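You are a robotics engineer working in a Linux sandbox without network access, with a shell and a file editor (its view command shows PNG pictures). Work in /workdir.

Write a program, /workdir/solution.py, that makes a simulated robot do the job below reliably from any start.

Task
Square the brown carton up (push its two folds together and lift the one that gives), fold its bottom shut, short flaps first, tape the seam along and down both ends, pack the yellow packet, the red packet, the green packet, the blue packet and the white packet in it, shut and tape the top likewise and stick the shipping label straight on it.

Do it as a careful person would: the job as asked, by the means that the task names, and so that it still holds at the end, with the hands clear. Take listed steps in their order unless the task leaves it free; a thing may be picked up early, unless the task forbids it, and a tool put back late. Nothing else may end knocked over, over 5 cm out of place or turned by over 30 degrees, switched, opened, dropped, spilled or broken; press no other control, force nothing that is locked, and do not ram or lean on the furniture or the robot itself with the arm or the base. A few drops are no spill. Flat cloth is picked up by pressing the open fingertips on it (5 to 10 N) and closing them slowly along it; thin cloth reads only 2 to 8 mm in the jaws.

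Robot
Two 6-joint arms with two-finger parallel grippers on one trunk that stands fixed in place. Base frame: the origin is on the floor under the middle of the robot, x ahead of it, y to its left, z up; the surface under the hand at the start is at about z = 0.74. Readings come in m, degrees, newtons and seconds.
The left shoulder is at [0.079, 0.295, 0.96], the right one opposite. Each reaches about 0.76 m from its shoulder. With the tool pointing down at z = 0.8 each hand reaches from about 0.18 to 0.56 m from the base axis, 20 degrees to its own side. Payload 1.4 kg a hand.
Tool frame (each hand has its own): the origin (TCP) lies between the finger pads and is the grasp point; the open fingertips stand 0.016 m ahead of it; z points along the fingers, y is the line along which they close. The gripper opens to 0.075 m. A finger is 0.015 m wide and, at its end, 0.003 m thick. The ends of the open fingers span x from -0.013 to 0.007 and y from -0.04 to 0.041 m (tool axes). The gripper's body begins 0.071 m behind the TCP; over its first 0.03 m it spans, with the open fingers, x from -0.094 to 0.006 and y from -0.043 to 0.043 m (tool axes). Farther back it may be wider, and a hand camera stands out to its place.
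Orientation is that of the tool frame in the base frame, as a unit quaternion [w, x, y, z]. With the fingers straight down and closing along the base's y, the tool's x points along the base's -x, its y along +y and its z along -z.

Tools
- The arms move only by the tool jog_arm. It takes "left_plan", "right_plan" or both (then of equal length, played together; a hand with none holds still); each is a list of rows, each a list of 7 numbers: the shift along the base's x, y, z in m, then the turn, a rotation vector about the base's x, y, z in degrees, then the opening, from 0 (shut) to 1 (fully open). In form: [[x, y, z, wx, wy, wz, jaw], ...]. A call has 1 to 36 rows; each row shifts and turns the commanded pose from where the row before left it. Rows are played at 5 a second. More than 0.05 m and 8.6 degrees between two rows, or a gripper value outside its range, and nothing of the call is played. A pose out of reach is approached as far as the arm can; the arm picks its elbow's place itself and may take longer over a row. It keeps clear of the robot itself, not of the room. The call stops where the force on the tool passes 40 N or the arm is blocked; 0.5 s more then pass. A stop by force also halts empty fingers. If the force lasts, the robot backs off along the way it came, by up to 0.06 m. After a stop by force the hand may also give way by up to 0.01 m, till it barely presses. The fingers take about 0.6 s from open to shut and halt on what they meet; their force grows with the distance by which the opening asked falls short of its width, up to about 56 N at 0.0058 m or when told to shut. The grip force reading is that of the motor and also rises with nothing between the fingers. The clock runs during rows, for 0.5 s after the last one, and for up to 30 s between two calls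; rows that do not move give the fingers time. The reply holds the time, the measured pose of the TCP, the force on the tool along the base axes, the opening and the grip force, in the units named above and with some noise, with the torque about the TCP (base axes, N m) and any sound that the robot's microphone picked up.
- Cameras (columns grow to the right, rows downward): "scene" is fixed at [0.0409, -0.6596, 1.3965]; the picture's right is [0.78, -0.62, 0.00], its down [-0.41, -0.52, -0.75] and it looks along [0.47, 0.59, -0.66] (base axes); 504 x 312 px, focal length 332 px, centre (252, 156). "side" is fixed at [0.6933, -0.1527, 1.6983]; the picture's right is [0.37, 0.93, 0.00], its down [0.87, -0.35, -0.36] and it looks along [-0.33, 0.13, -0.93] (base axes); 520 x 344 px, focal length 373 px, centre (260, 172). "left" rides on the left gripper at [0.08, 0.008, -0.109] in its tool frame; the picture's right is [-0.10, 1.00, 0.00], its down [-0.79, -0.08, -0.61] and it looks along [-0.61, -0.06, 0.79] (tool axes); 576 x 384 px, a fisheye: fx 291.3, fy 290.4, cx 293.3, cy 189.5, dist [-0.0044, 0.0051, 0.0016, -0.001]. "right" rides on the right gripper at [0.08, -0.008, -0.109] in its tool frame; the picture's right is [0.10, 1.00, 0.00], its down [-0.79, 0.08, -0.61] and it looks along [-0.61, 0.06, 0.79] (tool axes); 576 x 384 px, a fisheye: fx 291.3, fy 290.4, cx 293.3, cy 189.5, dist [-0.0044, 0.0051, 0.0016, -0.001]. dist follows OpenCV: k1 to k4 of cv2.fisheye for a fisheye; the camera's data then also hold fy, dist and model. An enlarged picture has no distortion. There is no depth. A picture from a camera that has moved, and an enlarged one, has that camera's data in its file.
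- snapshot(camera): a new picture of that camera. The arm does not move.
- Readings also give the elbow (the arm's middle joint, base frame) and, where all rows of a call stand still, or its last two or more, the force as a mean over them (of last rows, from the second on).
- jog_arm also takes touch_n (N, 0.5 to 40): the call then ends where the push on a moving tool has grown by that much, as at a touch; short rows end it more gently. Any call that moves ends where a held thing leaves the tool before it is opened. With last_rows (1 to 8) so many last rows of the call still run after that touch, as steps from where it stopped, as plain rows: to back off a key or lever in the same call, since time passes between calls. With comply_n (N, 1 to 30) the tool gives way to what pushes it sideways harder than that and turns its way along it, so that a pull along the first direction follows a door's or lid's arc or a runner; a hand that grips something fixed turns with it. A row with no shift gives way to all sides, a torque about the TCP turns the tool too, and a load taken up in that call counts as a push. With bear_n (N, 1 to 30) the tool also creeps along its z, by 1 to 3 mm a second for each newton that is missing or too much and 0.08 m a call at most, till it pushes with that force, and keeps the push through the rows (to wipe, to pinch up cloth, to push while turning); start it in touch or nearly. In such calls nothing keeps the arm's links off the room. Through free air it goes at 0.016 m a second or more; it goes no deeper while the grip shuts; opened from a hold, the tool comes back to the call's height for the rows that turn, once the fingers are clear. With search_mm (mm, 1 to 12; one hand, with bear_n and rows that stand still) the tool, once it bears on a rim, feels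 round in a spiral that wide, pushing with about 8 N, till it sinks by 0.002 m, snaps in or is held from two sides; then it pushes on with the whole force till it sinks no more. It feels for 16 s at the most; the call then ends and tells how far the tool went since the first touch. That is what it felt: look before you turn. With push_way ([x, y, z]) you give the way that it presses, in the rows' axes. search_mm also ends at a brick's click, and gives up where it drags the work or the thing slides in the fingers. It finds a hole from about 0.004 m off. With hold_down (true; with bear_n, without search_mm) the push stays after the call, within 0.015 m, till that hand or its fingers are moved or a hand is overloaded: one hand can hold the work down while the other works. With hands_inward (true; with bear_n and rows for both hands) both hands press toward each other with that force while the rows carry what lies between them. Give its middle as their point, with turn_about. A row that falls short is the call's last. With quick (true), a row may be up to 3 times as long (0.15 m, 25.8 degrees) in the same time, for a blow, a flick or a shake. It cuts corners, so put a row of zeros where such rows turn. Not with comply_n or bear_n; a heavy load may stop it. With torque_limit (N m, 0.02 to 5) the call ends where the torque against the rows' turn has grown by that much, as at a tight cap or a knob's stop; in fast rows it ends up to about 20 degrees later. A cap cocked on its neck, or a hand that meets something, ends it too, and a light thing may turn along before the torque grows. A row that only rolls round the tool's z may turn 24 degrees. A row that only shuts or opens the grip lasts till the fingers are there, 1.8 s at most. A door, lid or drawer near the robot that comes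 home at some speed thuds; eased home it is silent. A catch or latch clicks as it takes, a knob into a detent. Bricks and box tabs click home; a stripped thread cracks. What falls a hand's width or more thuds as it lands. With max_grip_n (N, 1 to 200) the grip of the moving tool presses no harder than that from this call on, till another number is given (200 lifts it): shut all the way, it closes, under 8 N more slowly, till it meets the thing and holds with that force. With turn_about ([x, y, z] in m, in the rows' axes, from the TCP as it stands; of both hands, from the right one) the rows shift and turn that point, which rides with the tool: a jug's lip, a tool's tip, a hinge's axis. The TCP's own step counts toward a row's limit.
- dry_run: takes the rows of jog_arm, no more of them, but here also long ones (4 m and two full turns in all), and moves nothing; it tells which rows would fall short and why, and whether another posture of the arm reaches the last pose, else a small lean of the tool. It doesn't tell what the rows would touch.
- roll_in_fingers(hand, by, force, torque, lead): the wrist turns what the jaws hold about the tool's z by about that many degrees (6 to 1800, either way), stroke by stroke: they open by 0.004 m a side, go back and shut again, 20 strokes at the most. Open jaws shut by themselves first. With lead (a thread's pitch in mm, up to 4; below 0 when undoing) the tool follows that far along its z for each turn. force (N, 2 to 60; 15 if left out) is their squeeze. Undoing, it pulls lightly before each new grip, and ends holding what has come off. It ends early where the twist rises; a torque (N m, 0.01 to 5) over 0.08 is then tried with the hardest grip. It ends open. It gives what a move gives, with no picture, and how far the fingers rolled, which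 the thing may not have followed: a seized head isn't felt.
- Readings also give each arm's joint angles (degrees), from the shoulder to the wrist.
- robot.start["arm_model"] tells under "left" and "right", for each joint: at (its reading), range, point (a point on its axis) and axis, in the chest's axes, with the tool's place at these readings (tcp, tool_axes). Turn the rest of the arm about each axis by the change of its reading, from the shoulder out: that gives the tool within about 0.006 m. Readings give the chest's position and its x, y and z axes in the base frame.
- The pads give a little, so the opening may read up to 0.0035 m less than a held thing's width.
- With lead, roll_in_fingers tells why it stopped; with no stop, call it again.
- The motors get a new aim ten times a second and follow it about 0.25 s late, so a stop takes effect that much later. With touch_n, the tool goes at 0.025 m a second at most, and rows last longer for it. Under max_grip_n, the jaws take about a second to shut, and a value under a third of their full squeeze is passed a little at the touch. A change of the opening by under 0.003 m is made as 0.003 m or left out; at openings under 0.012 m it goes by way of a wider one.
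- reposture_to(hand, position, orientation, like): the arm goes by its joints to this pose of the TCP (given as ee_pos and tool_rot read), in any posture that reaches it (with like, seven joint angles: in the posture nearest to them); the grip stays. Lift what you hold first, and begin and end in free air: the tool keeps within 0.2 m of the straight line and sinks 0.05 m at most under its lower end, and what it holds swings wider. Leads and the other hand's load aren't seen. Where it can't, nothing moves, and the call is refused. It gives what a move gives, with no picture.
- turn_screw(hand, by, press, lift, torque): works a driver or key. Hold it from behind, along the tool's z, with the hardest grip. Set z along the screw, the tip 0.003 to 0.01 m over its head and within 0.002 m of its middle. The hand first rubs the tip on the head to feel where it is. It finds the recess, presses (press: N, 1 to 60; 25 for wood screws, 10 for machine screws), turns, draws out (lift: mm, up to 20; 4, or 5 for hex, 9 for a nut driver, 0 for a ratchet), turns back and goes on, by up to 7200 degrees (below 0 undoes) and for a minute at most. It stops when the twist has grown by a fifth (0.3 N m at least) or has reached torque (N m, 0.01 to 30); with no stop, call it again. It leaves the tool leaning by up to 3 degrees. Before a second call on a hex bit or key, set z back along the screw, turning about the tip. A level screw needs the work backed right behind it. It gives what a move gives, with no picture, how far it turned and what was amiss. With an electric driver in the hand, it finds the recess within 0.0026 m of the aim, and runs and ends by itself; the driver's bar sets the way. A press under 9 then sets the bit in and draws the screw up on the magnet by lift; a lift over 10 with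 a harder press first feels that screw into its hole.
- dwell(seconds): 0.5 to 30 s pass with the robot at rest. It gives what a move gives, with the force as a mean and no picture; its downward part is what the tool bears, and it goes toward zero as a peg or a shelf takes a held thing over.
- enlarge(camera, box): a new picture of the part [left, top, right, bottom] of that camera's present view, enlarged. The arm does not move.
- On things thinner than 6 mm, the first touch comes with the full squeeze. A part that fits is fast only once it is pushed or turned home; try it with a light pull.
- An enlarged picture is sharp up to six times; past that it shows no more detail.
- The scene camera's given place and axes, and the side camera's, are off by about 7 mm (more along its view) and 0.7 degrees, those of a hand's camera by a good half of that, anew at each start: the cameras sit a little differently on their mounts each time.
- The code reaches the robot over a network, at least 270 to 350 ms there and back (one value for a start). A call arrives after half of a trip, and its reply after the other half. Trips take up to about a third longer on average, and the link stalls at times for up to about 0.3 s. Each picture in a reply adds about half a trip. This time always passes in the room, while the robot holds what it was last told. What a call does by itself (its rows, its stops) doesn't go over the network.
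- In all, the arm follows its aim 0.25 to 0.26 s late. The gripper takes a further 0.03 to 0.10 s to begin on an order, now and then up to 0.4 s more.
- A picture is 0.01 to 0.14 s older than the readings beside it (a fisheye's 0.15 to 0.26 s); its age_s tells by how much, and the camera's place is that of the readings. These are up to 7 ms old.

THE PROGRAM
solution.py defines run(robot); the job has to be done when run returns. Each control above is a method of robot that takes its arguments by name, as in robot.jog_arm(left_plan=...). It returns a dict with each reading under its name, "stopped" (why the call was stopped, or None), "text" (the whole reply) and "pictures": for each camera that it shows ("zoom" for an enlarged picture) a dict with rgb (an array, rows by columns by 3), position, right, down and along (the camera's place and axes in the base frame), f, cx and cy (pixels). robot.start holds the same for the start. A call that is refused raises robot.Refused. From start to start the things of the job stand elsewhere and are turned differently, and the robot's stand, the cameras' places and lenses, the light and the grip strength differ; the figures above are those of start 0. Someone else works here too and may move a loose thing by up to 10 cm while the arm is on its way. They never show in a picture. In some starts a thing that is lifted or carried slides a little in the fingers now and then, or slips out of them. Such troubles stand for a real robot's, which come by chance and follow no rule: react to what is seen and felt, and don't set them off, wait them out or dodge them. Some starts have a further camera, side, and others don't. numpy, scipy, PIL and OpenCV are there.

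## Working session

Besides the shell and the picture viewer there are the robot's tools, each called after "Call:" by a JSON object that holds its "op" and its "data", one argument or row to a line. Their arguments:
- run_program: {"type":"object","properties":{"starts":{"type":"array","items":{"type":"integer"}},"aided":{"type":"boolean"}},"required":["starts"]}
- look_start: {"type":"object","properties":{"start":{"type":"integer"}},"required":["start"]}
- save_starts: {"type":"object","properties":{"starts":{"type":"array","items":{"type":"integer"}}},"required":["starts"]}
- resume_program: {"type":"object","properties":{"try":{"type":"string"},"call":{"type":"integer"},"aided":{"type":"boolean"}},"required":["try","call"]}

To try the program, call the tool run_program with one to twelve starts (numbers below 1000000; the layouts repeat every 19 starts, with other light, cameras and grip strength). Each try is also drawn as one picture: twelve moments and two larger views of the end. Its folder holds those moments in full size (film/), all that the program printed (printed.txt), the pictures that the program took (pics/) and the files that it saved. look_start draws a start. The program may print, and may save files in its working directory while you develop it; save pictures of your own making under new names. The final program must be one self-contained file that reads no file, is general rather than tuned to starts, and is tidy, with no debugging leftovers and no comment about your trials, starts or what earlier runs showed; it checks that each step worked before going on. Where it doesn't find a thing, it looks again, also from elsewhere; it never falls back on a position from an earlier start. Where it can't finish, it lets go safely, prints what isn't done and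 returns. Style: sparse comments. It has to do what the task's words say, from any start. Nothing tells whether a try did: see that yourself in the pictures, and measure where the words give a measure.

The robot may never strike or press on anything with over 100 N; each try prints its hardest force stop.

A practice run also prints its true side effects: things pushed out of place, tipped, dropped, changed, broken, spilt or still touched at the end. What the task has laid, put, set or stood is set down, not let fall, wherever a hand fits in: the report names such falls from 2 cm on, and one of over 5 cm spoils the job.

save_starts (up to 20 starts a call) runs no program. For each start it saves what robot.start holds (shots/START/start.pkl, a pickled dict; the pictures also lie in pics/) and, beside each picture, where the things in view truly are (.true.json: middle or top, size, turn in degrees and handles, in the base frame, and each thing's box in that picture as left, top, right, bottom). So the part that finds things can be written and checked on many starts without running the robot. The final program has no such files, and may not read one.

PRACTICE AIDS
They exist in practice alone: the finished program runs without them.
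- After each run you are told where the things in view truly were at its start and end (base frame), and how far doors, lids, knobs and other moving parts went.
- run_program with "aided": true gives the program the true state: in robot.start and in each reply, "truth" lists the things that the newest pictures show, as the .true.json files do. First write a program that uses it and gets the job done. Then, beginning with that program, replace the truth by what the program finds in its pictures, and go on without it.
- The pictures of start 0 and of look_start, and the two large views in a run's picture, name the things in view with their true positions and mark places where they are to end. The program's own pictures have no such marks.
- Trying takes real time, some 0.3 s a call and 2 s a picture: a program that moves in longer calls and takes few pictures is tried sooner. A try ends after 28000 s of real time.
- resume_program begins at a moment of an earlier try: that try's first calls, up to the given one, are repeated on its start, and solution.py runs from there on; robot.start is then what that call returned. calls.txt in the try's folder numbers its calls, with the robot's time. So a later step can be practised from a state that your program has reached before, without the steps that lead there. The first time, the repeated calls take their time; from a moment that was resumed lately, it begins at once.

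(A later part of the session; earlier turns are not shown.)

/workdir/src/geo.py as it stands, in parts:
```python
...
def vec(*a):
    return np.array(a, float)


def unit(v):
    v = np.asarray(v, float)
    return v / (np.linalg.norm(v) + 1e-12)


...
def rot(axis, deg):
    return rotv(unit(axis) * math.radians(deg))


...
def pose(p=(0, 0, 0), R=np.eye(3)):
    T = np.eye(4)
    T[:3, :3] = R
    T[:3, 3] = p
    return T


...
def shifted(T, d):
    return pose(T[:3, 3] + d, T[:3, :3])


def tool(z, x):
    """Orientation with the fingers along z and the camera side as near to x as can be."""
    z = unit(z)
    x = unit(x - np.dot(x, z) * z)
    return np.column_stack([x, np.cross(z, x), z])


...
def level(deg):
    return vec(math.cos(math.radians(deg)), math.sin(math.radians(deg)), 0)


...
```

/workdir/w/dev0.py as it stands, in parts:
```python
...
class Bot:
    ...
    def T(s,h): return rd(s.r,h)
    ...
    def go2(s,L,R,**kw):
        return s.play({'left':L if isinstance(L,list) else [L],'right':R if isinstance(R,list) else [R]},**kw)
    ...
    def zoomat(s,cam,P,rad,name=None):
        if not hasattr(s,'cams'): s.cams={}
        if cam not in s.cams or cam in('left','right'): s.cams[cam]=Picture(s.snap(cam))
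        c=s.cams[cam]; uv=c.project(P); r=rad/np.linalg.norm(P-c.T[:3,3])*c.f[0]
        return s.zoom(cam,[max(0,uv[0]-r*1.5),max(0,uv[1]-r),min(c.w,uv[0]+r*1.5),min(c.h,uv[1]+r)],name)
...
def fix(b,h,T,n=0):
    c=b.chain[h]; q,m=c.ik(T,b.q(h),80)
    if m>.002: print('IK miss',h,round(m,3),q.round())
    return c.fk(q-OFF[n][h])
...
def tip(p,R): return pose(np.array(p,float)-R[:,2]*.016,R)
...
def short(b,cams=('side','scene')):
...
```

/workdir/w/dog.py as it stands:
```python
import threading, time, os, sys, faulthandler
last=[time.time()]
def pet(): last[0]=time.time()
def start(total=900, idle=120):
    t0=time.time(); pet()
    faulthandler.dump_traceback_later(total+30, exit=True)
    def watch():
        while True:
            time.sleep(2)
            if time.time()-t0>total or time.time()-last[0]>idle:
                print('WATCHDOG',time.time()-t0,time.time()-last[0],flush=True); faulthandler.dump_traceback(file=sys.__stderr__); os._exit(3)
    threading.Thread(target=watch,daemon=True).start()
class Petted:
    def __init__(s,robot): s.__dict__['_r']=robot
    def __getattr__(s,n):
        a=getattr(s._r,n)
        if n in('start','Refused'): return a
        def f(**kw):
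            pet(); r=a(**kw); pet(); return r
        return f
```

```bash
cd /workdir; cat runs/019_start0/solution.py; tail -8 runs/019_start0/calls.txt; cat > solution.py <<'E'
import sys; sys.path.insert(0,'/workdir/w')
from dev0 import *
def run(robot):
    sys.stdout=open('log.txt','w',buffering=1)
    b=Bot(robot,600,'018_start0')
    b.jaw={'left':1,'right':1}
    def sand(c,yaw,half,z):
        u=level(yaw); v=np.cross(Z,u); out=[]
        for h,sg in(('left',1),('right',-1)):
            R=tool(-Z+sg*u*.3,sg*u)
            out.append(fix(b,h,pose(vec(c[0],c[1],z)-sg*u*half-R@vec(.006,0,.016),R)))
        return out
    c=vec(.397,-.202,0)
    b.go2(shifted(b.cmd['left'],vec(0,.05,.1)),shifted(b.cmd['right'],vec(0,0,.05)))
    b.go2(*sand(c,-83,.16,.93)); b.go2(*sand(c,-83,.16,.84)); b.go2(*sand(c,-83,.12,.84),step=.01,hold=1); short(b)
    P=[sand(c+s*vec(-.01,.08,0),-83-22*s,.12,.84) for s in np.linspace(0,1,12)]
    b.go2([p[0] for p in P],[p[1] for p in P],hold=1); T=short(b)
    c=c+vec(-.01,.08,0)
    b.go2(*sand(c,-105,.16,.84),step=.02); b.go2(*sand(c,-105,.17,.93)); T=short(b)
    b.zoomat('side',c+Z*.83,.25,'a0')
E
cd w; python3 fake0.py 0; grep "miss\|reach" /tmp/fk/log.txt; cat /tmp/fk/log.txt | head -30
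```

```text
import sys; sys.path.insert(0,'/workdir/w')
from dev0 import *
def run(robot):
    sys.stdout=open('log.txt','w',buffering=1)
    b=Bot(robot,400,'018_start0')
    u=level(-83); v=np.cross(Z,u); c=vec(.397,-.202,.829)
    Rr=tool(-.72*u+.4*v-.55*Z,-u+Z-v)
    def both(al,h,gap):
        p=c+Z*h
        return fix(b,'left',lp(u,p-u*(.124+gap),30,35+al)),fix(b,'right',tip(p+u*(.124+gap),Rr))
    def go(seq,**kw):
        P=[both(*s) for s in seq]; b.go2([p[0] for p in P],[p[1] for p in P],**kw)
    b.rel('right',(0,-.02,.06))
    L,R=both(0,.08,.06)
    b.go('left',L,1); b.go('right',R,0)
    go([(0,0,.03)]); short(b); b.zoomat('side',c,.22,'a0')
    go([(0,0,-.01)],step=.006,hold=2); short(b); b.zoomat('side',c,.22,'a1')
    go([(0,.025,-.01)],step=.008); short(b)
    H=lambda al:.1355*math.sin(math.radians(al))+.088*math.cos(math.radians(al))-.088+.025
    go([(al,H(al),-.01) for al in (15,30,45)],step=.01,turn=4); short(b); b.zoomat('scene',c+Z*.05,.22,'a2')
    go([(al,H(al),-.01) for al in (60,75,90)],step=.01,turn=4); short(b); b.zoomat('scene',c+Z*.05,.22,'a3')
    go([(90,.048,-.01)],step=.005,hold=2); short(b); b.zoomat('side',c+Z*.05,.22,'a4')
    go([(90,.048,.04)],step=.006,hold=2); short(b); b.zoomat('side',c+Z*.05,.22,'a5')
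108 191.9 s jog_arm
109 192.2 s snapshot
110 192.8 s snapshot
111 193.3 s enlarge
112 196.6 s jog_arm
113 197.1 s snapshot
114 197.6 s snapshot
115 198.2 s enlarge
IK miss left 0.066 [ 38.  23.  90.  55.  78. 118.]
IK miss left 0.066 [ 38.  30. 102.  36.  78. 118.]
IK miss left 0.079 [ 42.  35.  93.  39.  79. 118.]
IK miss left 0.079 [ 42.  35.  93.  39.  79. 118.]
IK miss left 0.068 [ 41.  35.  93.  40.  78. 118.]
IK miss left 0.056 [ 39.  36.  92.  41.  78. 118.]
IK miss left 0.044 [ 38.  36.  91.  42.  77. 118.]
IK miss left 0.032 [ 37.  36.  91.  43.  77. 118.]
IK miss left 0.02 [ 35.  37.  90.  44.  76. 118.]
IK miss left 0.008 [ 34.  37.  89.  45.  75. 118.]
t2 l p[0.406 0.042 0.912] e[-0.  0. -0.] er0.0 F[0 0 0] o0.0750 g0 q[19 29 99 30 44 29]
t2 r p[ 0.42  -0.421  0.935] e[-0.  0. -0.] er0.0 F[0 0 0] o0.0750 g0 q[-16  33  71  74  91 -20]
IK miss left 0.066 [ 38.  23.  90.  55.  78. 118.]
t5 l p[ 0.363 -0.033  0.944] e[-0.  0. -0.] er0.2 F[0 0 0] o0.0750 g0 q[ 38  23  90  54  78 118]
t5 r p[ 0.416 -0.371  0.943] e[ 0. -0.  0.] er0.0 F[0 0 0] o0.0750 g0 q[-23  32  76  80  77  56]
IK miss left 0.066 [ 38.  30. 102.  36.  78. 118.]
t7 l p[ 0.363 -0.033  0.854] e[-0.  0. -0.] er0.2 F[0 0 0] o0.0750 g0 q[ 38  29 102  36  78 118]
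t7 r p[ 0.417 -0.371  0.853] e[-0.  0. -0.] er0.0 F[0 0 0] o0.0750 g0 q[-23  37  89  62  77  56]
IK miss left 0.079 [ 42.  35.  93.  39.  79. 118.]
t9 l p[ 0.365 -0.071  0.854] e[-0.  0. -0.] er0.2 F[0 0 0] o0.0750 g0 q[ 42  35  93  38  79 118]
t9 r p[ 0.412 -0.332  0.853] e[-0. -0. -0.] er0.0 F[0 0 0] o0.0750 g0 q[-18  33  96  58  76  61]
   C [0.377, -0.099, 0.742] -89.0 0 {'left': [0.376, -0.064, 0.749], 'back': [0.38, -0.269, 0.752]} {'backW': 178}
IK miss left 0.079 [ 42.  35.  93.  39.  79. 118.]
IK miss left 0.068 [ 41.  35.  93.  40.  78. 118.]
IK miss left 0.056 [ 39.  36.  92.  41.  78. 118.]
IK miss left 0.044 [ 38.  36.  91.  42.  77. 118.]
IK miss left 0.032 [ 37.  36.  91.  43.  77. 118.]
IK miss left 0.02 [ 35.  37.  90.  44.  76. 118.]
IK miss left 0.008 [ 34.  37.  89.  45.  75. 118.]
t12 l p[0.422 0.001 0.855] e[-0.  0.  0.] er0.0 F[0 0 0] o0.0750 g0 q[ 29  41  82  52  74 104]
t12 r p[ 0.352 -0.248  0.853] e[-0. -0.  0.] er0.0 F[0 0 0] o0.0750 g0 q[ -7   9 130  38  75  95]
   C [0.377, -0.099, 0.742] -89.0 0 {'left': [0.376, -0.064, 0.749], 'back': [0.38, -0.269, 0.752]} {'backW': 178}
t13 l p[0.432 0.04  0.855] e[-0.  0. -0.] er0.0 F[0 0 0] o0.0750 g0 q[24 40 84 52 73 99]
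t13 r p[ 0.342 -0.287  0.853] e[-0.  0. -0.] er0.0 F[0 0 0] o0.0750 g0 q[-15  10 129  41  75  86]
t15 l p[0.435 0.05  0.945] e[-0.  0. -0.] er0.0 F[0 0 0] o0.0750 g0 q[22 35 71 71 73 98]
t15 r p[ 0.339 -0.296  0.943] e[-0.  0. -0.] er0.0 F[0 0 0] o0.0750 g0 q[-17   1 116  63  75  84]
   C [0.377, -0.099, 0.742] -89.0 0 {'left': [0.376, -0.064, 0.749], 'back': [0.38, -0.269, 0.752]} {'backW': 178}
```

```bash
cd /workdir; cat > solution.py <<'E'
import sys; sys.path.insert(0,'/workdir/w')
from dev0 import *
def run(robot):
    sys.stdout=open('log.txt','w',buffering=1)
    b=Bot(robot,600,'018_start0')
    b.jaw={'left':0,'right':1}
    def sand(c,yaw,half,z):
        u=level(yaw); v=np.cross(Z,u); p=vec(c[0],c[1],z)
        R=tool(-Z-u*.3,-u)
        return fix(b,'left',tip(p-u*(half+.003),tool(-Z+u*.7,-v))),fix(b,'right',pose(p+u*half-R@vec(.006,0,.016),R))
    c=vec(.397,-.202,0)
    b.go2(shifted(b.cmd['left'],vec(0,.0,.05)),shifted(b.cmd['right'],vec(0,0,.05)))
    b.go2(*sand(c,-83,.16,.9)); b.go2(*sand(c,-83,.16,.82)); b.go2(*sand(c,-83,.12,.82),step=.01,hold=1); short(b)
    P=[sand(c+s*vec(-.01,.08,0),-83-22*s,.12,.82) for s in np.linspace(0,1,12)]
    b.go2([p[0] for p in P],[p[1] for p in P],hold=1); T=short(b)
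    c=c+vec(-.01,.08,0)
    b.go2(*sand(c,-105,.16,.82),step=.02); b.go2(*sand(c,-105,.17,.9)); T=short(b)
    b.zoomat('side',c+Z*.83,.25,'a0')
    c=(np.array(T['carton left wall']['centre'])+T['carton right wall']['centre'])/2; u=level(T['carton']['yaw']); v=np.cross(Z,u)
    def sq(c,half,al):
        out=[]
        for h,sg in(('left',1),('right',-1)):
            z=unit(sg*u+v*.15-Z*.33); R=rot(z,-sg*al)@tool(z,-v)
            out.append(fix(b,h,tip(c-sg*u*half,R)))
        return out
    def go(seq,**kw):
        P=[sq(*s) for s in seq]; b.go2([p[0] for p in P],[p[1] for p in P],**kw)
    b.jaw={'left':0,'right':0}
    a0=-45
    go([(c+Z*.06,.17,a0)]); go([(c,.15,a0)]); short(b); b.zoomat('side',c,.25,'a1')
    go([(c,.118,a0)],step=.006,hold=2); short(b)
    go([(c+Z*.04,.118,a0)],step=.008,hold=2); short(b); b.zoomat('scene',c,.25,'a2')
E
cd w; python3 fake0.py 0 2>&1 | tail -3; grep "miss\|reach" /tmp/fk/log.txt; cat /tmp/fk/log.txt | tail -30
```

```text
    c=(np.array(T['carton left wall']['centre'])+T['carton right wall']['centre'])/2; u=level(T['carton']['yaw']); v=np.cross(Z,u)
                                                 ~^^^^^^^^^^^^^^^^^^^^^
KeyError: 'carton right wall'
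t1 l p[ 0.406 -0.008  0.862] e[-0.  0. -0.] er0.0 F[0 0 0] o0.0000 g0 q[ 25  37 100  15  46  37]
t1 r p[ 0.42  -0.421  0.935] e[-0.  0. -0.] er0.0 F[0 0 0] o0.0750 g0 q[-16  33  71  74  91 -20]
t5 l p[ 0.376 -0.034  0.915] e[-0.  0.  0.] er0.0 F[0 0 0] o0.0000 g0 q[34 28 93 34 64 46]
t5 r p[ 0.416 -0.371  0.913] e[ 0. -0.  0.] er0.0 F[0 0 0] o0.0750 g0 q[-23  33  81  74  77  56]
t6 l p[ 0.376 -0.034  0.835] e[-0.  0. -0.] er0.0 F[0 0 0] o0.0000 g0 q[ 34  36 101  18  64  46]
t6 r p[ 0.417 -0.371  0.833] e[-0.  0. -0.] er0.0 F[0 0 0] o0.0750 g0 q[-23  39  91  58  77  56]
t8 l p[ 0.381 -0.073  0.835] e[-0.  0. -0.] er0.0 F[0 0 0] o0.0000 g0 q[38 40 93 20 66 50]
t8 r p[ 0.412 -0.332  0.833] e[-0. -0. -0.] er0.0 F[0 0 0] o0.0750 g0 q[-18  35  98  54  76  61]
   C [0.377, -0.099, 0.742] -89.0 0 {'left': [0.376, -0.064, 0.749], 'back': [0.38, -0.269, 0.752]} {'backW': 178}
t11 l p[0.422 0.003 0.834] e[-0.  0. -0.] er0.0 F[0 0 0] o0.0000 g0 q[27 52 70 49 56 14]
t11 r p[ 0.352 -0.248  0.833] e[-0. -0.  0.] er0.0 F[0 0 0] o0.0750 g0 q[ -7  12 132  33  75  95]
   C [0.377, -0.099, 0.742] -89.0 0 {'left': [0.376, -0.064, 0.749], 'back': [0.38, -0.269, 0.752]} {'backW': 178}
t13 l p[0.433 0.042 0.834] e[-0.  0. -0.] er0.0 F[0 0 0] o0.0000 g0 q[22 51 71 52 55  8]
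t13 r p[ 0.342 -0.287  0.833] e[-0.  0. -0.] er0.0 F[0 0 0] o0.0750 g0 q[-15  12 131  36  75  86]
t14 l p[0.435 0.051 0.914] e[-0.  0. -0.] er0.0 F[0 0 0] o0.0000 g0 q[21 47 60 68 55  7]
t14 r p[ 0.339 -0.296  0.913] e[-0.  0. -0.] er0.0 F[0 0 0] o0.0750 g0 q[-17   3 121  56  75  84]
   C [0.377, -0.099, 0.742] -89.0 0 {'left': [0.376, -0.064, 0.749], 'back': [0.38, -0.269, 0.752]} {'backW': 178}
```

```bash
cd /workdir; python3 - <<'E'
s=open('solution.py').read()
s=s.replace("c=(np.array(T['carton left wall']['centre'])+T['carton right wall']['centre'])/2; u=level(T['carton']['yaw'])","c=np.array(T['carton']['centre'])+Z*.087 if b.r['time_s']>100 else c+Z*.829; u=level(T['carton']['yaw'] if b.r['time_s']>100 else -105)")
open('solution.py','w').write(s)
E
cd w; python3 fake0.py 0 2>&1 | tail -3; grep "miss\|reach" /tmp/fk/log.txt; cat /tmp/fk/log.txt | tail -12
```

```text
   C [0.377, -0.099, 0.742] -89.0 0 {'left': [0.376, -0.064, 0.749], 'back': [0.38, -0.269, 0.752]} {'backW': 178}
t19 l p[0.433 0.056 0.895] e[-0.  0.  0.] er0.0 F[0 0 0] o0.0000 g0 q[ 13  38  95  27  19 -26]
t19 r p[ 0.337 -0.3    0.89 ] e[0. 0. 0.] er0.0 F[0 0 0] o0.0000 g0 q[-30  22 121  58  21 -74]
t20 l p[0.428 0.036 0.836] e[0. 0. 0.] er0.0 F[0 0 0] o0.0000 g0 q[ 16  44 100   8  20 -19]
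t20 r p[ 0.343 -0.281  0.83 ] e[-0. -0.  0.] er0.0 F[0 0 0] o0.0000 g0 q[-27  28 129  33  20 -62]
   C [0.377, -0.099, 0.742] -89.0 0 {'left': [0.376, -0.064, 0.749], 'back': [0.38, -0.269, 0.752]} {'backW': 178}
t23 l p[0.419 0.005 0.836] e[-0.  0.  0.] er0.0 F[0 0 0] o0.0000 g0 q[ 20  44 103  -4  22  -9]
t23 r p[ 0.353 -0.25   0.83 ] e[-0. -0.  0.] er0.0 F[0 0 0] o0.0000 g0 q[-20  24 137  10  19 -41]
   C [0.377, -0.099, 0.742] -89.0 0 {'left': [0.376, -0.064, 0.749], 'back': [0.38, -0.269, 0.752]} {'backW': 178}
t25 l p[0.419 0.005 0.876] e[-0.  0. -0.] er0.0 F[0 0 0] o0.0000 g0 q[ 20  38 102   3  22  -9]
t25 r p[ 0.352 -0.25   0.87 ] e[-0.  0.  0.] er0.0 F[0 0 0] o0.0000 g0 q[-20  16 135  20  19 -41]
   C [0.377, -0.099, 0.742] -89.0 0 {'left': [0.376, -0.064, 0.749], 'back': [0.38, -0.269, 0.752]} {'backW': 178}
```

Call:
{"op": "resume_program", "data": {
  "try": "018_start0",
  "call": 83,
  "aided": true
}}

```text
start 0: the program ran to its end; ended at 195 s after 28 calls; force stops 0; side effects: ct carton right is still touched; ct carton left is still touched; picture: runs/026_start0/film.png
truly, at the start (base frame, m): brown carton middle [0.377, -0.099, 0.742], turned -89.0 degrees; yellow packet middle [0.328, 0.108, 0.757], turned 93.0 degrees; brown carton inside top [0.332, -0.1, 0.828], turned -89.0 degrees; red packet middle [0.227, 0.166, 0.757], turned 83.0 degrees; green packet middle [0.424, 0.13, 0.757], turned -78.0 degrees; blue packet middle [0.408, 0.246, 0.757], turned 23.0 degrees; white packet middle [0.558, 0.033, 0.757], turned -92.0 degrees; shipping label middle [0.582, 0.194, 0.815], turned -97.0 degrees; brown carton left bottom flap middle [0.286, -0.066, 0.749], turned to 0.0 degrees (shut 90.0, open 0.0);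 brown carton front bottom flap middle [0.283, -0.101, 0.742], turned to 0.0 degrees (shut 90.0, open 0.0); brown carton left wall middle [0.376, -0.064, 0.749], turned to 2.0 degrees (shut 90.0, open 0.0); brown carton back bottom flap middle [0.286, -0.271, 0.752], turned to 0.0 degrees (shut 90.0, open 0.0); brown carton left top flap middle [0.466, -0.062, 0.749], turned to 0.0 degrees (shut 90.0, open 0.0); label feeder middle [0.608, 0.191, 0.777], turned -97.0 degrees; brown carton front top flap middle [0.471, -0.097, 0.742], turned to 0.0 degrees (shut 90.0, open 0.0); brown carton back wall middle [0.38, -0.269, 0.752], turned to 178.0 degrees (shut 90.0, open 0.0)
truly, at the end (base frame, m): brown carton middle [0.393, -0.13, 0.742], turned -103.0 degrees; yellow packet middle [0.328, 0.108, 0.757], turned 93.0 degrees; brown carton inside top [0.35, -0.12, 0.828], turned -103.0 degrees; red packet middle [0.227, 0.166, 0.757], turned 83.0 degrees; green packet middle [0.424, 0.13, 0.757], turned -78.0 degrees; blue packet middle [0.408, 0.246, 0.757], turned 23.0 degrees; white packet middle [0.558, 0.033, 0.757], turned -92.0 degrees; shipping label middle [0.582, 0.194, 0.815], turned -97.0 degrees; brown carton right wall middle [0.367, -0.248, 0.829], turned to 90.0 degrees (shut 90.0, open 0.0); brown carton left wall middle [0.42, -0.011, 0.829], turned to 90.0 degrees (shut 90.0, open 0.0); brown carton right top flap middle [0.454, -0.268, 0.829], turned to 0.0 degrees (shut 90.0, open 0.0); brown carton left top flap middle [0.508, -0.032, 0.829], turned to 1.3 degrees (shut 90.0, open 0.0); brown carton right bottom flap middle [0.279, -0.229, 0.829], turned to -0.4 degrees (shut 90.0, open 0.0); brown carton left bottom flap middle [0.333, 0.009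, 0.829], turned to 0.0 degrees (shut 90.0, open 0.0); brown carton back wall middle [0.394, -0.129, 0.915], turned to 90.0 degrees (shut 90.0, open 0.0); brown carton back top flap middle [0.485, -0.15, 0.916], turned to -1.0 degrees (shut 90.0, open 0.0)
truly, parts that move: brown carton left bottom flap turns from 90 (shut) to 0 (open) degrees: 0 at the start, 0 to 0 on the way, 0 at the end; brown carton front bottom flap turns from 90 (shut) to 0 (open) degrees: 0 at the start, 0 to 1 on the way, 1 at the end; brown carton left wall turns from 90 (shut) to 0 (open) degrees: 2 at the start, 2 to 95.5 on the way, 90 at the end; brown carton back bottom flap turns from 90 (shut) to 0 (open) degrees: 0 at the start, 0 to 0 on the way, 0 at the end; brown carton left top flap turns from 90 (shut) to 0 (open) degrees: 0 at the start, 0 to 1.3 on the way, 1.3 at the end; brown carton front top flap turns from 90 (shut) to 0 (open) degrees: 0 at the start, 0 to 0 on the way, 0 at the end; brown carton back wall turns from 90 (shut) to 0 (open) degrees: 178 at the start, 84.5 to 178 on the way, 90 at the end; brown carton right wall turns from 90 (shut) to 0 (open) degrees: 92.5 at the start, 90 to 95.5 on the way, 90 at the end
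```

```bash
cd /workdir; cat $(./last)/log.txt
```

```text
t161 l p[ 0.408 -0.011  0.862] e[ 3. -3. -0.] er1.1 F[-0.8  0.8 -3.6] o0.0000 g41 q[ 25  38 100  13  46  38]
t161 r p[ 0.425 -0.419  0.933] e[ 6.  2. -1.] er1.6 F[-1.7 -1.3 -1.9] o0.0745 g0 q[-15  33  72  73  92 -20]
t164 l p[ 0.376 -0.035  0.913] e[-1. -2. -2.] er1.1 F[ 1.1 -0.7 -4.2] o0.0000 g42 q[34 28 93 32 63 46]
t164 r p[ 0.414 -0.372  0.911] e[-2. -1. -2.] er1.9 F[ 8.1 -3.5 -0.3] o0.0745 g0 q[-23  34  80  74  78  54]
t166 l p[ 0.368 -0.033  0.837] e[-8.  1.  2.] er1.4 F[-0.7  1.7  1.7] o0.0000 g41 q[ 34  35 101  19  64  47]
t166 r p[ 0.412 -0.369  0.836] e[-5.  2.  4.] er1.3 F[-0.7 -0.5  1.7] o0.0745 g0 q[-23  39  91  60  77  55]
t168 l p[ 0.381 -0.073  0.838] e[-0.  0.  3.] er0.7 F[-6.2  5.4  1.8] o0.0000 g42 q[38 40 93 20 66 50]
t168 r p[ 0.41  -0.334  0.831] e[-2. -2. -1.] er0.7 F[ 6.3 -4.6 -2.6] o0.0745 g0 q[-18  35  98  54  77  61]
   C [0.397, -0.205, 0.742] -83.0 0 {'left': [0.382, -0.081, 0.829], 'right': [0.412, -0.323, 0.829], 'back': [0.396, -0.198, 0.915]} {'backW': 88, 'leftW': 92, 'rightW': 92}
t172 l p[0.425 0.004 0.834] e[ 2.  1. -0.] er1.4 F[-9.8  4.1  0.5] o0.0000 g40 q[27 52 70 48 57 15]
t172 r p[ 0.349 -0.249  0.831] e[-3. -1. -2.] er1.6 F[ 4.2 -3.6 -2.7] o0.0745 g0 q[ -7  13 131  34  76  94]
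   C [0.393, -0.13, 0.742] -103.0 0 {'left': [0.422, -0.003, 0.828], 'right': [0.368, -0.241, 0.828], 'back': [0.397, -0.114, 0.915]} {'backW': 84, 'leftW': 96, 'rightW': 96}
t175 l p[0.436 0.041 0.833] e[ 4. -1. -1.] er1.1 F[-9.1  2.1  0.6] o0.0000 g42 q[22 52 71 52 56 10]
t175 r p[ 0.344 -0.289  0.832] e[ 2. -2. -1.] er0.9 F[-3.9  1.7  0.5] o0.0745 g0 q[-15  13 131  35  75  87]
t176 l p[0.437 0.05  0.91 ] e[ 1. -1. -4.] er0.8 F[ 0.7 -1.  -3.5] o0.0000 g41 q[21 47 60 67 56  8]
t176 r p[ 0.341 -0.298  0.91 ] e[ 2. -2. -3.] er0.8 F[ 0.1  0.7 -3.7] o0.0745 g0 q[-17   3 122  55  75  84]
   C [0.393, -0.13, 0.742] -103.0 0 {'left': [0.421, -0.008, 0.829], 'right': [0.367, -0.246, 0.829], 'back': [0.395, -0.123, 0.915]} {'backW': 88, 'leftW': 92, 'rightW': 92}
t183 l p[0.432 0.051 0.894] e[-0.  2. -2.] er2.1 F[-4.5 -0.1  1.6] o0.0000 g42 q[ 14  36  98  18  22 -18]
t183 r p[ 0.351 -0.312  0.888] e[ 2. -3. -2.] er1.5 F[-2.   4.   1.8] o0.0000 g40 q[-31  26 115  63  22 -76]
t185 l p[0.424 0.032 0.837] e[-4.  2.  1.] er1.0 F[0.6 1.9 3.2] o0.0000 g41 q[ 17  43 103   2  21 -14]
t185 r p[ 0.35  -0.29   0.832] e[-4. -0.  2.] er0.9 F[ 0.  -0.3  2.1] o0.0000 g41 q[-27  32 121  45  21 -70]
   C [0.393, -0.13, 0.742] -103.0 0 {'left': [0.421, -0.008, 0.829], 'right': [0.367, -0.246, 0.829], 'back': [0.395, -0.123, 0.915]} {'backW': 88, 'leftW': 92, 'rightW': 92}
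t189 l p[0.422 0.004 0.836] e[2. 5. 0.] er0.8 F[2.  5.4 2.2] o0.0000 g41 q[ 21  43 104  -8  24  -5]
t189 r p[ 0.362 -0.263  0.827] e[-0. -4. -3.] er1.2 F[ 0.8 -6.7 -3.3] o0.0000 g40 q[-21  28 129  22  20 -51]
   C [0.393, -0.13, 0.742] -103.0 0 {'right': [0.367, -0.248, 0.829], 'left': [0.42, -0.011, 0.829], 'back': [0.394, -0.129, 0.915]} {'backW': 90, 'leftW': 90, 'rightW': 90}
t192 l p[0.425 0.003 0.872] e[ 5.  4. -4.] er1.2 F[ 8.3  3.7 -3.1] o0.0000 g41 q[ 21  38 104  -3  25  -5]
t192 r p[ 0.364 -0.263  0.864] e[ 2. -4. -7.] er2.1 F[-1.  -5.2 -3.3] o0.0000 g41 q[-21  21 128  29  20 -51]
   C [0.393, -0.13, 0.742] -103.0 0 {'right': [0.367, -0.248, 0.829], 'left': [0.42, -0.011, 0.829], 'back': [0.394, -0.129, 0.915]} {'backW': 90, 'leftW': 90, 'rightW': 90}
```

```bash
cd /workdir; tail -12 runs/026_start0/calls.txt; cat > solution.py <<'E'
import sys; sys.path.insert(0,'/workdir/w')
from dev0 import *
def run(robot):
    sys.stdout=open('log.txt','w',buffering=1)
    b=Bot(robot,600,'026_start0')
    c=vec(.393,-.13,.829); u=level(-103); v=np.cross(Z,u)
    def sq(c,half,al):
        out=[]
        for h,sg in(('left',1),('right',-1)):
            z=unit(sg*u+v*.15-Z*.33); R=rot(z,-sg*al)@tool(z,-v)
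            out.append(fix(b,h,tip(c-sg*u*half,R)))
        return out
    def go(seq,**kw):
        P=[sq(*s) for s in seq]; b.go2([p[0] for p in P],[p[1] for p in P],**kw)
    b.jaw={'left':0,'right':0}
    a0=-45
    for half in(.113,.108,.102):
        print('HALF',half)
        go([(c,half,a0)],step=.004,hold=2); short(b)
        go([(c+Z*.03,half,a0)],step=.008,hold=2); T=short(b)
        if T['carton']['centre'][2]>.752: break
        go([(c+Z*.03,.13,a0),(c,.13,a0)],step=.01)
    b.zoomat('scene',c,.25,'a2')
    go([(c+Z*.09,half,a0)],step=.008,hold=2); short(b)
    for al in(-15,15,45):
        go([(c+Z*.09,half,al)],turn=4,hold=1); short(b)
    b.zoomat('scene',c+Z*.08,.25,'a3')
E
cd w; python3 fake0.py 0 2>&1 | tail -3; grep "miss\|reach" /tmp/fk/log.txt; cat /tmp/fk/log.txt | tail -12
```

```text
100 184.6 s jog_arm
101 184.9 s snapshot
102 185.5 s snapshot
103 186.1 s enlarge
104 188.7 s jog_arm
105 189.0 s snapshot
106 189.6 s snapshot
107 192.2 s jog_arm
108 192.6 s snapshot
109 193.2 s snapshot
110 193.7 s snapshot
111 194.3 s enlarge
t24 l p[ 0.416 -0.017  0.926] e[-0.  0.  0.] er0.0 F[0 0 0] o0.0000 g0 q[ 23  32 101   2  26   0]
t24 r p[ 0.366 -0.243  0.921] e[-0.  0.  0.] er0.0 F[0 0 0] o0.0000 g0 q[-18  11 127  32  20 -40]
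   C [0.377, -0.099, 0.742] -89.0 0 {'left': [0.376, -0.064, 0.749], 'back': [0.38, -0.269, 0.752]} {'backW': 178}
t27 l p[ 0.417 -0.017  0.926] e[0. 0. 0.] er0.0 F[0 0 0] o0.0000 g0 q[22 36 99  2 25 28]
t27 r p[ 0.365 -0.243  0.92 ] e[ 0. -0.  0.] er0.0 F[0 0 0] o0.0000 g0 q[-19  16 124  33  19 -14]
   C [0.377, -0.099, 0.742] -89.0 0 {'left': [0.376, -0.064, 0.749], 'back': [0.38, -0.269, 0.752]} {'backW': 178}
t29 l p[ 0.416 -0.017  0.926] e[ 0.  0. -0.] er0.0 F[0 0 0] o0.0000 g0 q[ 21  39 100   0  24  56]
t29 r p[ 0.364 -0.242  0.919] e[ 0. -0.  0.] er0.0 F[0 0 0] o0.0000 g0 q[-20  21 124  33  19  11]
   C [0.377, -0.099, 0.742] -89.0 0 {'left': [0.376, -0.064, 0.749], 'back': [0.38, -0.269, 0.752]} {'backW': 178}
t32 l p[ 0.416 -0.017  0.926] e[ 0.  0. -0.] er0.0 F[0 0 0] o0.0000 g0 q[ 21  39 104  -4  24  85]
t32 r p[ 0.363 -0.241  0.919] e[ 0. -0. -0.] er0.0 F[0 0 0] o0.0000 g0 q[-22  23 127  32  19  38]
   C [0.377, -0.099, 0.742] -89.0 0 {'left': [0.376, -0.064, 0.749], 'back': [0.38, -0.269, 0.752]} {'backW': 178}
```

Call:
{"op": "resume_program", "data": {
  "try": "026_start0",
  "call": 103,
  "aided": true
}}

```text
start 0: the program ran to its end; ended at 219 s after 28 calls; force stops 0; side effects: ct carton back is still touched; picture: runs/027_start0/film.png
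truly, at the start (base frame, m): brown carton middle [0.377, -0.099, 0.742], turned -89.0 degrees; yellow packet middle [0.328, 0.108, 0.757], turned 93.0 degrees; brown carton inside top [0.332, -0.1, 0.828], turned -89.0 degrees; red packet middle [0.227, 0.166, 0.757], turned 83.0 degrees; green packet middle [0.424, 0.13, 0.757], turned -78.0 degrees; blue packet middle [0.408, 0.246, 0.757], turned 23.0 degrees; white packet middle [0.558, 0.033, 0.757], turned -92.0 degrees; shipping label middle [0.582, 0.194, 0.815], turned -97.0 degrees; brown carton left bottom flap middle [0.286, -0.066, 0.749], turned to 0.0 degrees (shut 90.0, open 0.0); brown carton front bottom flap middle [0.283, -0.101, 0.742], turned to 0.0 degrees (shut 90.0, open 0.0); brown carton left wall middle [0.376, -0.064, 0.749], turned to 2.0 degrees (shut 90.0, open 0.0); brown carton back bottom flap middle [0.286, -0.271, 0.752], turned to 0.0 degrees (shut 90.0, open 0.0); brown carton left top flap middle [0.466, -0.062, 0.749], turned to 0.0 degrees (shut 90.0, open 0.0); label feeder middle [0.608, 0.191, 0.777], turned -97.0 degrees; brown carton front top flap middle [0.471, -0.097, 0.742], turned to 0.0 degrees (shut 90.0, open 0.0); brown carton back wall middle [0.38, -0.269, 0.752], turned to 178.0 degrees (shut 90.0, open 0.0)
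truly, at the end (base frame, m): brown carton middle [0.39, -0.097, 0.742], turned -106.0 degrees; yellow packet middle [0.328, 0.108, 0.757], turned 93.0 degrees; brown carton inside top [0.348, -0.084, 0.828], turned -106.0 degrees; red packet middle [0.227, 0.166, 0.757], turned 83.0 degrees; green packet middle [0.424, 0.13, 0.757], turned -78.0 degrees; white packet middle [0.558, 0.035, 0.757], turned -93.0 degrees; shipping label middle [0.582, 0.194, 0.815], turned -97.0 degrees; brown carton right wall middle [0.353, -0.224, 0.828], turned to 83.0 degrees (shut 90.0, open 0.0); brown carton left wall middle [0.422, 0.01, 0.828], turned to 83.0 degrees (shut 90.0, open 0.0); brown carton back wall middle [0.385, -0.117, 0.914], turned to 97.0 degrees (shut 90.0, open 0.0); brown carton right top flap middle [0.44, -0.249, 0.828], turned to -0.0 degrees (shut 90.0, open 0.0); brown carton left top flap middle [0.508, -0.016, 0.828], turned to 1.3 degrees (shut 90.0, open 0.0); brown carton left bottom flap middle [0.335, 0.035, 0.828], turned to -0.0 degrees (shut 90.0, open 0.0); brown carton back top flap middle [0.475, -0.143, 0.915], turned to -0.9 degrees (shut 90.0, open 0.0); brown carton right bottom flap middle [0.267, -0.199, 0.828], turned to -0.4 degrees (shut 90.0, open 0.0); brown carton back bottom flap middle [0.295, -0.09, 0.914], turned to 0.1 degrees (shut 90.0, open 0.0)
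truly, parts that move: brown carton left bottom flap turns from 90 (shut) to 0 (open) degrees: 0 at the start, 0 to 0 on the way, -0 at the end; brown carton front bottom flap turns from 90 (shut) to 0 (open) degrees: 0 at the start, 0 to 1 on the way, 1 at the end; brown carton left wall turns from 90 (shut) to 0 (open) degrees: 2 at the start, 2 to 95.5 on the way, 83 at the end; brown carton back bottom flap turns from 90 (shut) to 0 (open) degrees: 0 at the start, 0 to 0.1 on the way, 0.1 at the end; brown carton left top flap turns from 90 (shut) to 0 (open) degrees: 0 at the start, 0 to 1.3 on the way, 1.3 at the end; brown carton front top flap turns from 90 (shut) to 0 (open) degrees: 0 at the start, 0 to 0 on the way, 0 at the end; brown carton back wall turns from 90 (shut) to 0 (open) degrees: 178 at the start, 84.5 to 178 on the way, 97 at the end; brown carton right wall turns from 90 (shut) to 0 (open) degrees: 92.5 at the start, 57.6 to 95.5 on the way, 83 at the end
```

```bash
cd /workdir; cat $(./last)/log.txt
```

```text
HALF 0.113
t190 l p[0.424 0.002 0.831] e[ 5.  8. -5.] er2.3 F[ 1.  10.9  2.4] o0.0000 g41 q[ 21  43 106 -11  26  -4]
t190 r p[ 0.365 -0.262  0.823] e[ 1. -8. -7.] er3.2 F[  0.4 -12.8  -4. ] o0.0000 g41 q[-20  27 130  18  22 -49]
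   C [0.394, -0.129, 0.742] -103.0 0 {'left': [0.421, -0.01, 0.829], 'right': [0.367, -0.248, 0.829], 'back': [0.394, -0.129, 0.915]} {'backW': 90, 'leftW': 90, 'rightW': 90}
t193 l p[0.425 0.002 0.857] e[ 6.  8. -9.] er2.6 F[ 2.7  8.7 -4.8] o0.0000 g41 q[ 21  40 105  -7  27  -4]
t193 r p[ 0.366 -0.263  0.85 ] e[  2.  -8. -11.] er3.7 F[-1.1 -9.  -4.8] o0.0000 g40 q[-20  22 129  24  22 -48]
   C [0.394, -0.129, 0.742] -103.0 0 {'left': [0.421, -0.01, 0.829], 'right': [0.367, -0.248, 0.829], 'back': [0.394, -0.129, 0.915]} {'backW': 90, 'leftW': 90, 'rightW': 90}
t196 l p[0.423 0.012 0.836] e[ 0.  2. -0.] er1.4 F[-2.   0.4  4.2] o0.0000 g41 q[ 20  43 105  -6  24  -6]
t196 r p[ 0.356 -0.271  0.831] e[-3. -0.  0.] er0.6 F[-0.3 -0.4  3. ] o0.0000 g41 q[-23  29 127  31  20 -58]
HALF 0.108
t198 l p[ 0.42  -0.009  0.834] e[ 2.  2. -2.] er1.1 F[0.2 2.7 3.3] o0.0000 g41 q[ 22  44 105 -13  26  -2]
t198 r p[ 0.364 -0.254  0.824] e[-1. -4. -6.] er2.0 F[ 2.5 -6.  -4.2] o0.0000 g41 q[-19  27 132  16  21 -45]
   C [0.401, -0.113, 0.769] -102.0 13 {'left': [0.419, -0.023, 0.825], 'right': [0.371, -0.256, 0.878], 'back': [0.39, -0.166, 0.933]} {'backW': 122, 'leftW': 58, 'rightW': 58}
t201 l p[ 0.421 -0.01   0.861] e[ 3.  2. -5.] er1.1 F[ 1.1 -0.4 -4.6] o0.0000 g41 q[ 22  40 105  -9  26  -2]
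t201 r p[ 0.364 -0.252  0.855] e[-1. -3. -5.] er1.6 F[-0.4 -0.5 -6. ] o0.0000 g41 q[-19  21 131  22  21 -45]
   C [0.401, -0.106, 0.772] -102.0 15 {'right': [0.37, -0.246, 0.885], 'left': [0.42, -0.016, 0.825], 'back': [0.39, -0.155, 0.938]} {'backW': 122, 'leftW': 58, 'rightW': 58}
t206 l p[ 0.422 -0.01   0.922] e[ 4.  2. -5.] er1.0 F[ 0.6  0.3 -4.5] o0.0000 g41 q[ 22  32 101   2  26  -2]
t206 r p[ 0.365 -0.252  0.915] e[-0. -3. -5.] er1.6 F[ 0.4 -1.  -5.6] o0.0000 g41 q[-19  12 125  36  21 -45]
   C [0.398, -0.1, 0.777] -104.0 17 {'right': [0.365, -0.231, 0.898], 'left': [0.422, -0.005, 0.827], 'back': [0.389, -0.135, 0.947]} {'backW': 120, 'leftW': 60, 'rightW': 60}
t210 l p[ 0.419 -0.011  0.927] e[1. 0. 1.] er1.0 F[-6.8  2.1  1.3] o0.0000 g41 q[21 36 98  3 25 26]
t210 r p[ 0.363 -0.251  0.915] e[-0. -2. -4.] er1.5 F[-3.6  2.   0.4] o0.0000 g40 q[-20  17 123  36  21 -18]
   C [0.398, -0.101, 0.773] -104.0 15 {'right': [0.365, -0.231, 0.889], 'left': [0.423, -0.002, 0.827], 'back': [0.39, -0.131, 0.943]} {'backW': 116, 'leftW': 64, 'rightW': 64}
t214 l p[ 0.418 -0.011  0.929] e[ 0. -0.  3.] er0.5 F[0.4 1.4 4.6] o0.0000 g41 q[ 20  38 100   1  24  55]
t214 r p[ 0.363 -0.25   0.916] e[ 0. -2. -3.] er2.0 F[-4.   1.9  2. ] o0.0000 g41 q[-22  21 123  36  20   7]
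   C [0.394, -0.1, 0.762] -106.0 10 {'right': [0.358, -0.225, 0.868], 'left': [0.424, 0.006, 0.828], 'back': [0.388, -0.12, 0.934]} {'backW': 107, 'leftW': 73, 'rightW': 73}
t218 l p[ 0.419 -0.012  0.934] e[ 1. -1.  8.] er2.8 F[0.2 0.3 4. ] o0.0000 g41 q[ 20  39 103  -4  22  84]
t218 r p[ 0.361 -0.247  0.92 ] e[-0. -0.  0.] er1.4 F[-2.3  2.2  2. ] o0.0000 g41 q[-23  23 125  36  20  33]
   C [0.39, -0.097, 0.742] -106.0 0 {'right': [0.353, -0.224, 0.828], 'left': [0.422, 0.01, 0.828], 'back': [0.385, -0.117, 0.914]} {'backW': 97, 'leftW': 83, 'rightW': 83}
```

```bash
cd /workdir; cat runs/025_start0/log.txt | grep -v "^t"; cat runs/022_start0/solution.py runs/022_start0/log.txt; cat runs/021_start0/solution.py runs/021_start0/log.txt
```

```text
left wall
     moved [array([ 0.474, -0.267,  0.752])] [array([ 0.473, -0.279,  0.752])]
left flap
     moved [array([ 0.473, -0.27 ,  0.752])] [array([ 0.473, -0.281,  0.752])]
back flap
     moved [array([ 0.47 , -0.273,  0.752])] [array([ 0.469, -0.279,  0.752])]
back wall 48 straight
     moved [array([ 0.468, -0.278,  0.752])] [array([ 0.468, -0.278,  0.752])]
back wall 38 sloped
IK miss right 0.055 [13. 66. 53. 88. 82. 10.]
IK miss right 0.015 [13. 72. 55. 88. 82. 10.]
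     moved [array([ 0.459, -0.279,  0.752])] [array([ 0.449, -0.295,  0.751])]
IK miss right 0.006 [14. 75. 53. 88. 81. 11.]
STOP stopped in row 6 (right hand): the force on the tool passed its limit at 43 N (the readings are from after the stop); the commanded pose is now the measured one
IK miss right 0.055 [13. 66. 53. 88. 82. 10.]
   >> ['right hand out of reach, approached as far as the arm can: row 1 (row 1: joint 4 at its end (1 is at the shoulder); short by 0.011 m and 1.0 degrees)']
back wall 50 side
     moved [array([ 0.468, -0.286,  0.751])] [array([ 0.471, -0.299,  0.751])]
left wall 30
     moved [array([ 0.47 , -0.268,  0.751])] [array([ 0.484, -0.274,  0.751])]
import sys; sys.path.insert(0,'/workdir/w')
from dev0 import *
def run(robot):
    sys.stdout=open('log.txt','w',buffering=1)
    b=Bot(robot,400)
    Rl=rot(Z,-40)@DOWN
    L=lambda x,y,z:fix(b,'left',tip(vec(x,y,z),Rl))
    b.jaw={'left':0,'right':0}
    b.go('left',L(.38,-.03,.80),show=False)
    b.go('left',L(.38,-.03,.732),step=.006,hold=2)
    for name,Rr in (('sloped down',rot(Y,30)@DOWN),('straight down',rot(Y,-35)@DOWN),('side down',rot(Y,-35)@rot(Z,90)@DOWN)):
        print(name)
        R=lambda x,y,z:fix(b,'right',tip(vec(x,y,z),Rr))
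        b.go('right',R(.36,-.3,.82),show=False); b.go('right',R(.36,-.3,.742),step=.01,hold=2)
        for y in (-.26,-.34):
            b.go('right',R(.36,y,.742),step=.008,hold=2)
        b.go('right',R(.36,-.3,.82),show=False)
   >> ['left hand out of reach, approached as far as the arm can: row 9 (row 9: the arm would meet the other arm; short by 0.028 m and 4.0 degrees)']
   >> ['left hand out of reach, approached as far as the arm can: row 1 (row 1: the arm would meet the other arm; short by 0.005 m and 0.0 degrees)']
t4 l p[0.37  0.017 0.844] e[0. 0. 0.] er0.0 F[-8.3  6.5 -0.6] o0.0000 g41 q[41 47 70 62 90 10]
sloped down
t10 r p[ 0.366 -0.302  0.766] e[-4.  1. 10.] er1.4 F[-0.6  0.8 10. ] o0.0000 g38 q[ 0 62 74 75 91 -2]
t12 r p[ 0.361 -0.271  0.767] e[-9. -9. 11.] er3.7 F[-6.7 -4.   8. ] o0.0000 g38 q[ 6 62 74 76 91  1]
t15 r p[ 0.362 -0.332  0.766] e[-8. 10. 10.] er3.6 F[-7.6  3.7  6.6] o0.0000 g38 q[-4 63 73 76 91 -6]
straight down
STOP stopped in row 9 (right hand): the force on the tool passed its limit at 48 N (the readings are from after the stop); the commanded pose is now the measured one
   >> ['stops so far: 1, the hardest at 48 N', 'stopped in row 9 (right hand): the force on the tool passed its limit at 48 N (the readings are from after the stop); the commanded pose is now the measured one']
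t22 r p[ 0.352 -0.303  0.77 ] e[0. 0. 0.] er0.0 F[ 3.9 -0.2 -3.8] o0.0000 g0 q[  1  13 156 -24  92  -3]
   >> ['stops so far: 1, the hardest at 48 N']
t25 r p[ 0.365 -0.281  0.766] e[ 12. -19.   9.] er6.8 F[-10.9  -7.2  26.2] o0.0000 g0 q[ 10  16 154 -28 103   2]
   >> ['stops so far: 1, the hardest at 48 N']
t28 r p[ 0.369 -0.331  0.767] e[16. 12. 10.] er5.6 F[-1.6  6.4 10.1] o0.0000 g0 q[ -9  17 154 -30  82  -9]
   >> ['stops so far: 1, the hardest at 48 N']
side down
   >> ['stops so far: 1, the hardest at 48 N']
   >> ['stops so far: 1, the hardest at 48 N']
t36 r p[ 0.358 -0.302  0.768] e[ 4. -2.  9.] er4.1 F[-4.7  0.7 13. ] o0.0000 g0 q[ 15  23 163 -43 102 -81]
   >> ['stops so far: 1, the hardest at 48 N']
t38 r p[ 0.36  -0.264  0.769] e[ 6. -5. 10.] er4.9 F[-0.8 -4.2  8.5] o0.0000 g0 q[ 25  24 160 -38 109 -73]
   >> ['stops so far: 1, the hardest at 48 N']
t42 r p[ 0.365 -0.335  0.768] e[10.  6.  9.] er4.6 F[-1.1  4.3  7.9] o0.0000 g0 q[  3  24 165 -49  92 -91]
   >> ['stops so far: 1, the hardest at 48 N']
import sys; sys.path.insert(0,'/workdir/w')
from dev0 import *
def run(robot):
    sys.stdout=open('log.txt','w',buffering=1)
    b=Bot(robot,400)
    Rl=rot(Z,-40)@DOWN
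    L=lambda x,y,z:fix(b,'left',tip(vec(x,y,z),Rl))
    R=lambda x,y,z:fix(b,'right',tip(vec(x,y,z),DOWN))
    b.jaw={'left':0,'right':0}
    b.go2(L(.38,-.03,.80),R(.38,-.3,.80))
    b.go('left',L(.38,-.03,.732),step=.006,hold=2)
    for jaw in (0,.6):
      for z in (.80,.745,.738):
        b.go('right',R(.38,-.3,.8),jaw,show=False); b.go('right',R(.38,-.3,z),step=.01,hold=2)
        for y in (-.25,-.33):
            b.go('right',R(.38,y,z),step=.008,hold=2)
        short(b,('side',))
t3 l p[ 0.382 -0.034  0.819] e[ 1. -1.  3.] er1.7 F[-7.7  6.9 -0.4] o0.0000 g41 q[45 60 51 67 90  6]
t3 r p[ 0.379 -0.299  0.819] e[-3.  3.  2.] er1.3 F[-5.2  0.3  0.7] o0.0000 g41 q[  1  29 106  45  91  -1]
t7 l p[ 0.378 -0.033  0.764] e[-2.  1. 16.] er0.4 F[ 1.8 -1.9 22. ] o0.0000 g41 q[46 65 55 60 90  6]
t9 r p[ 0.382 -0.3    0.818] e[-0.  2.  1.] er0.7 F[-0.4 -0.6  1.6] o0.0000 g41 q[  1  29 106  44  91  -2]
t12 r p[ 0.383 -0.252  0.818] e[1. 0. 1.] er0.3 F[-6.7 -2.3  0.2] o0.0000 g41 q[  8  30 105  44  91   5]
t15 r p[ 0.382 -0.331  0.816] e[ 0.  2. -1.] er0.6 F[-2.6  0.5 -1.5] o0.0000 g41 q[ -4  30 106  44  91  -7]
   C [0.377, -0.099, 0.742] -89.0 0 {'left': [0.376, -0.064, 0.748], 'back': [0.38, -0.269, 0.752]} {'backW': 178}
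t19 r p[ 0.379 -0.301  0.767] e[-4.  1.  5.] er0.8 F[ 4.3 -0.5 13.7] o0.0000 g42 q[  1  36 110  35  91  -3]
t22 r p[ 0.379 -0.278  0.768] e[ -3. -26.   6.] er7.7 F[-3.3 -9.5 13. ] o0.0000 g41 q[  8  37 108  36  98   2]
t26 r p[ 0.378 -0.308  0.767] e[-4. 24.  5.] er7.3 F[-4.4  7.4  9.9] o0.0000 g41 q[ -4  36 109  35  84  -5]
   C [0.377, -0.099, 0.742] -89.0 0 {'back': [0.38, -0.269, 0.752], 'left': [0.376, -0.064, 0.748]} {'backW': 178}
t30 r p[ 0.378 -0.3    0.766] e[-5.  2. 11.] er1.7 F[-1.2 -0.7 26.6] o0.0000 g42 q[  1  36 109  36  91  -3]
t33 r p[ 0.38  -0.292  0.767] e[ -2. -40.  12.] er12.3 F[  3.2 -12.6  20.3] o0.0000 g41 q[  8  38 108  37 103   1]
t36 r p[ 0.378 -0.306  0.765] e[-5. 26. 10.] er7.5 F[ 2.2  8.1 24.5] o0.0000 g41 q[ -4  36 109  36  84  -5]
   C [0.377, -0.099, 0.742] -89.0 0 {'back': [0.38, -0.269, 0.752], 'left': [0.376, -0.064, 0.748]} {'backW': 178}
t40 r p[ 0.382 -0.299  0.813] e[-0.  3. -4.] er0.6 F[ 0.  -0.6 -3.2] o0.0454 g0 q[  1  30 107  43  91  -3]
t43 r p[ 0.384 -0.249  0.816] e[ 2.  3. -0.] er0.8 F[-5.3 -1.  -0.1] o0.0454 g0 q[  9  30 105  44  91   5]
t46 r p[ 0.38  -0.33   0.816] e[-2.  3. -1.] er0.4 F[ 7.   0.1 -1.5] o0.0454 g0 q[ -4  29 106  44  91  -7]
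   C [0.377, -0.099, 0.742] -89.0 0 {'left': [0.376, -0.064, 0.748], 'back': [0.38, -0.269, 0.752]} {'backW': 178}
t50 r p[ 0.379 -0.301  0.767] e[-3.  1.  5.] er0.8 F[ 0.7  1.7 15.7] o0.0454 g0 q[  1  36 109  35  91  -3]
t53 r p[ 0.381 -0.289  0.772] e[ -2. -38.  10.] er11.3 F[  0.8 -14.   20.2] o0.0441 g0 q[  8  36 108  37 102   1]
t56 r p[ 0.379 -0.306  0.769] e[-3. 27.  7.] er7.0 F[-1.7  9.1 19.9] o0.0443 g0 q[ -3  36 109  36  85  -4]
   C [0.376, -0.099, 0.742] -89.0 0 {'back': [0.379, -0.268, 0.752], 'left': [0.376, -0.063, 0.748]} {'backW': 178}
t61 r p[ 0.378 -0.299  0.765] e[-5.  3. 10.] er1.6 F[ 0.6 -0.3 28.4] o0.0454 g0 q[  1  36 109  35  91  -3]
t64 r p[ 0.379 -0.288  0.77 ] e[ -4. -37.  15.] er11.8 F[  2.  -13.6  30.2] o0.0439 g0 q[  8  37 108  37 102   1]
t67 r p[ 0.377 -0.305  0.766] e[-6. 27. 11.] er6.9 F[ 1.9 10.  29.8] o0.0443 g0 q[ -3  36 109  35  85  -4]
   C [0.376, -0.098, 0.742] -89.0 0 {'back': [0.379, -0.268, 0.752], 'left': [0.376, -0.063, 0.749]} {'backW': 178}
```

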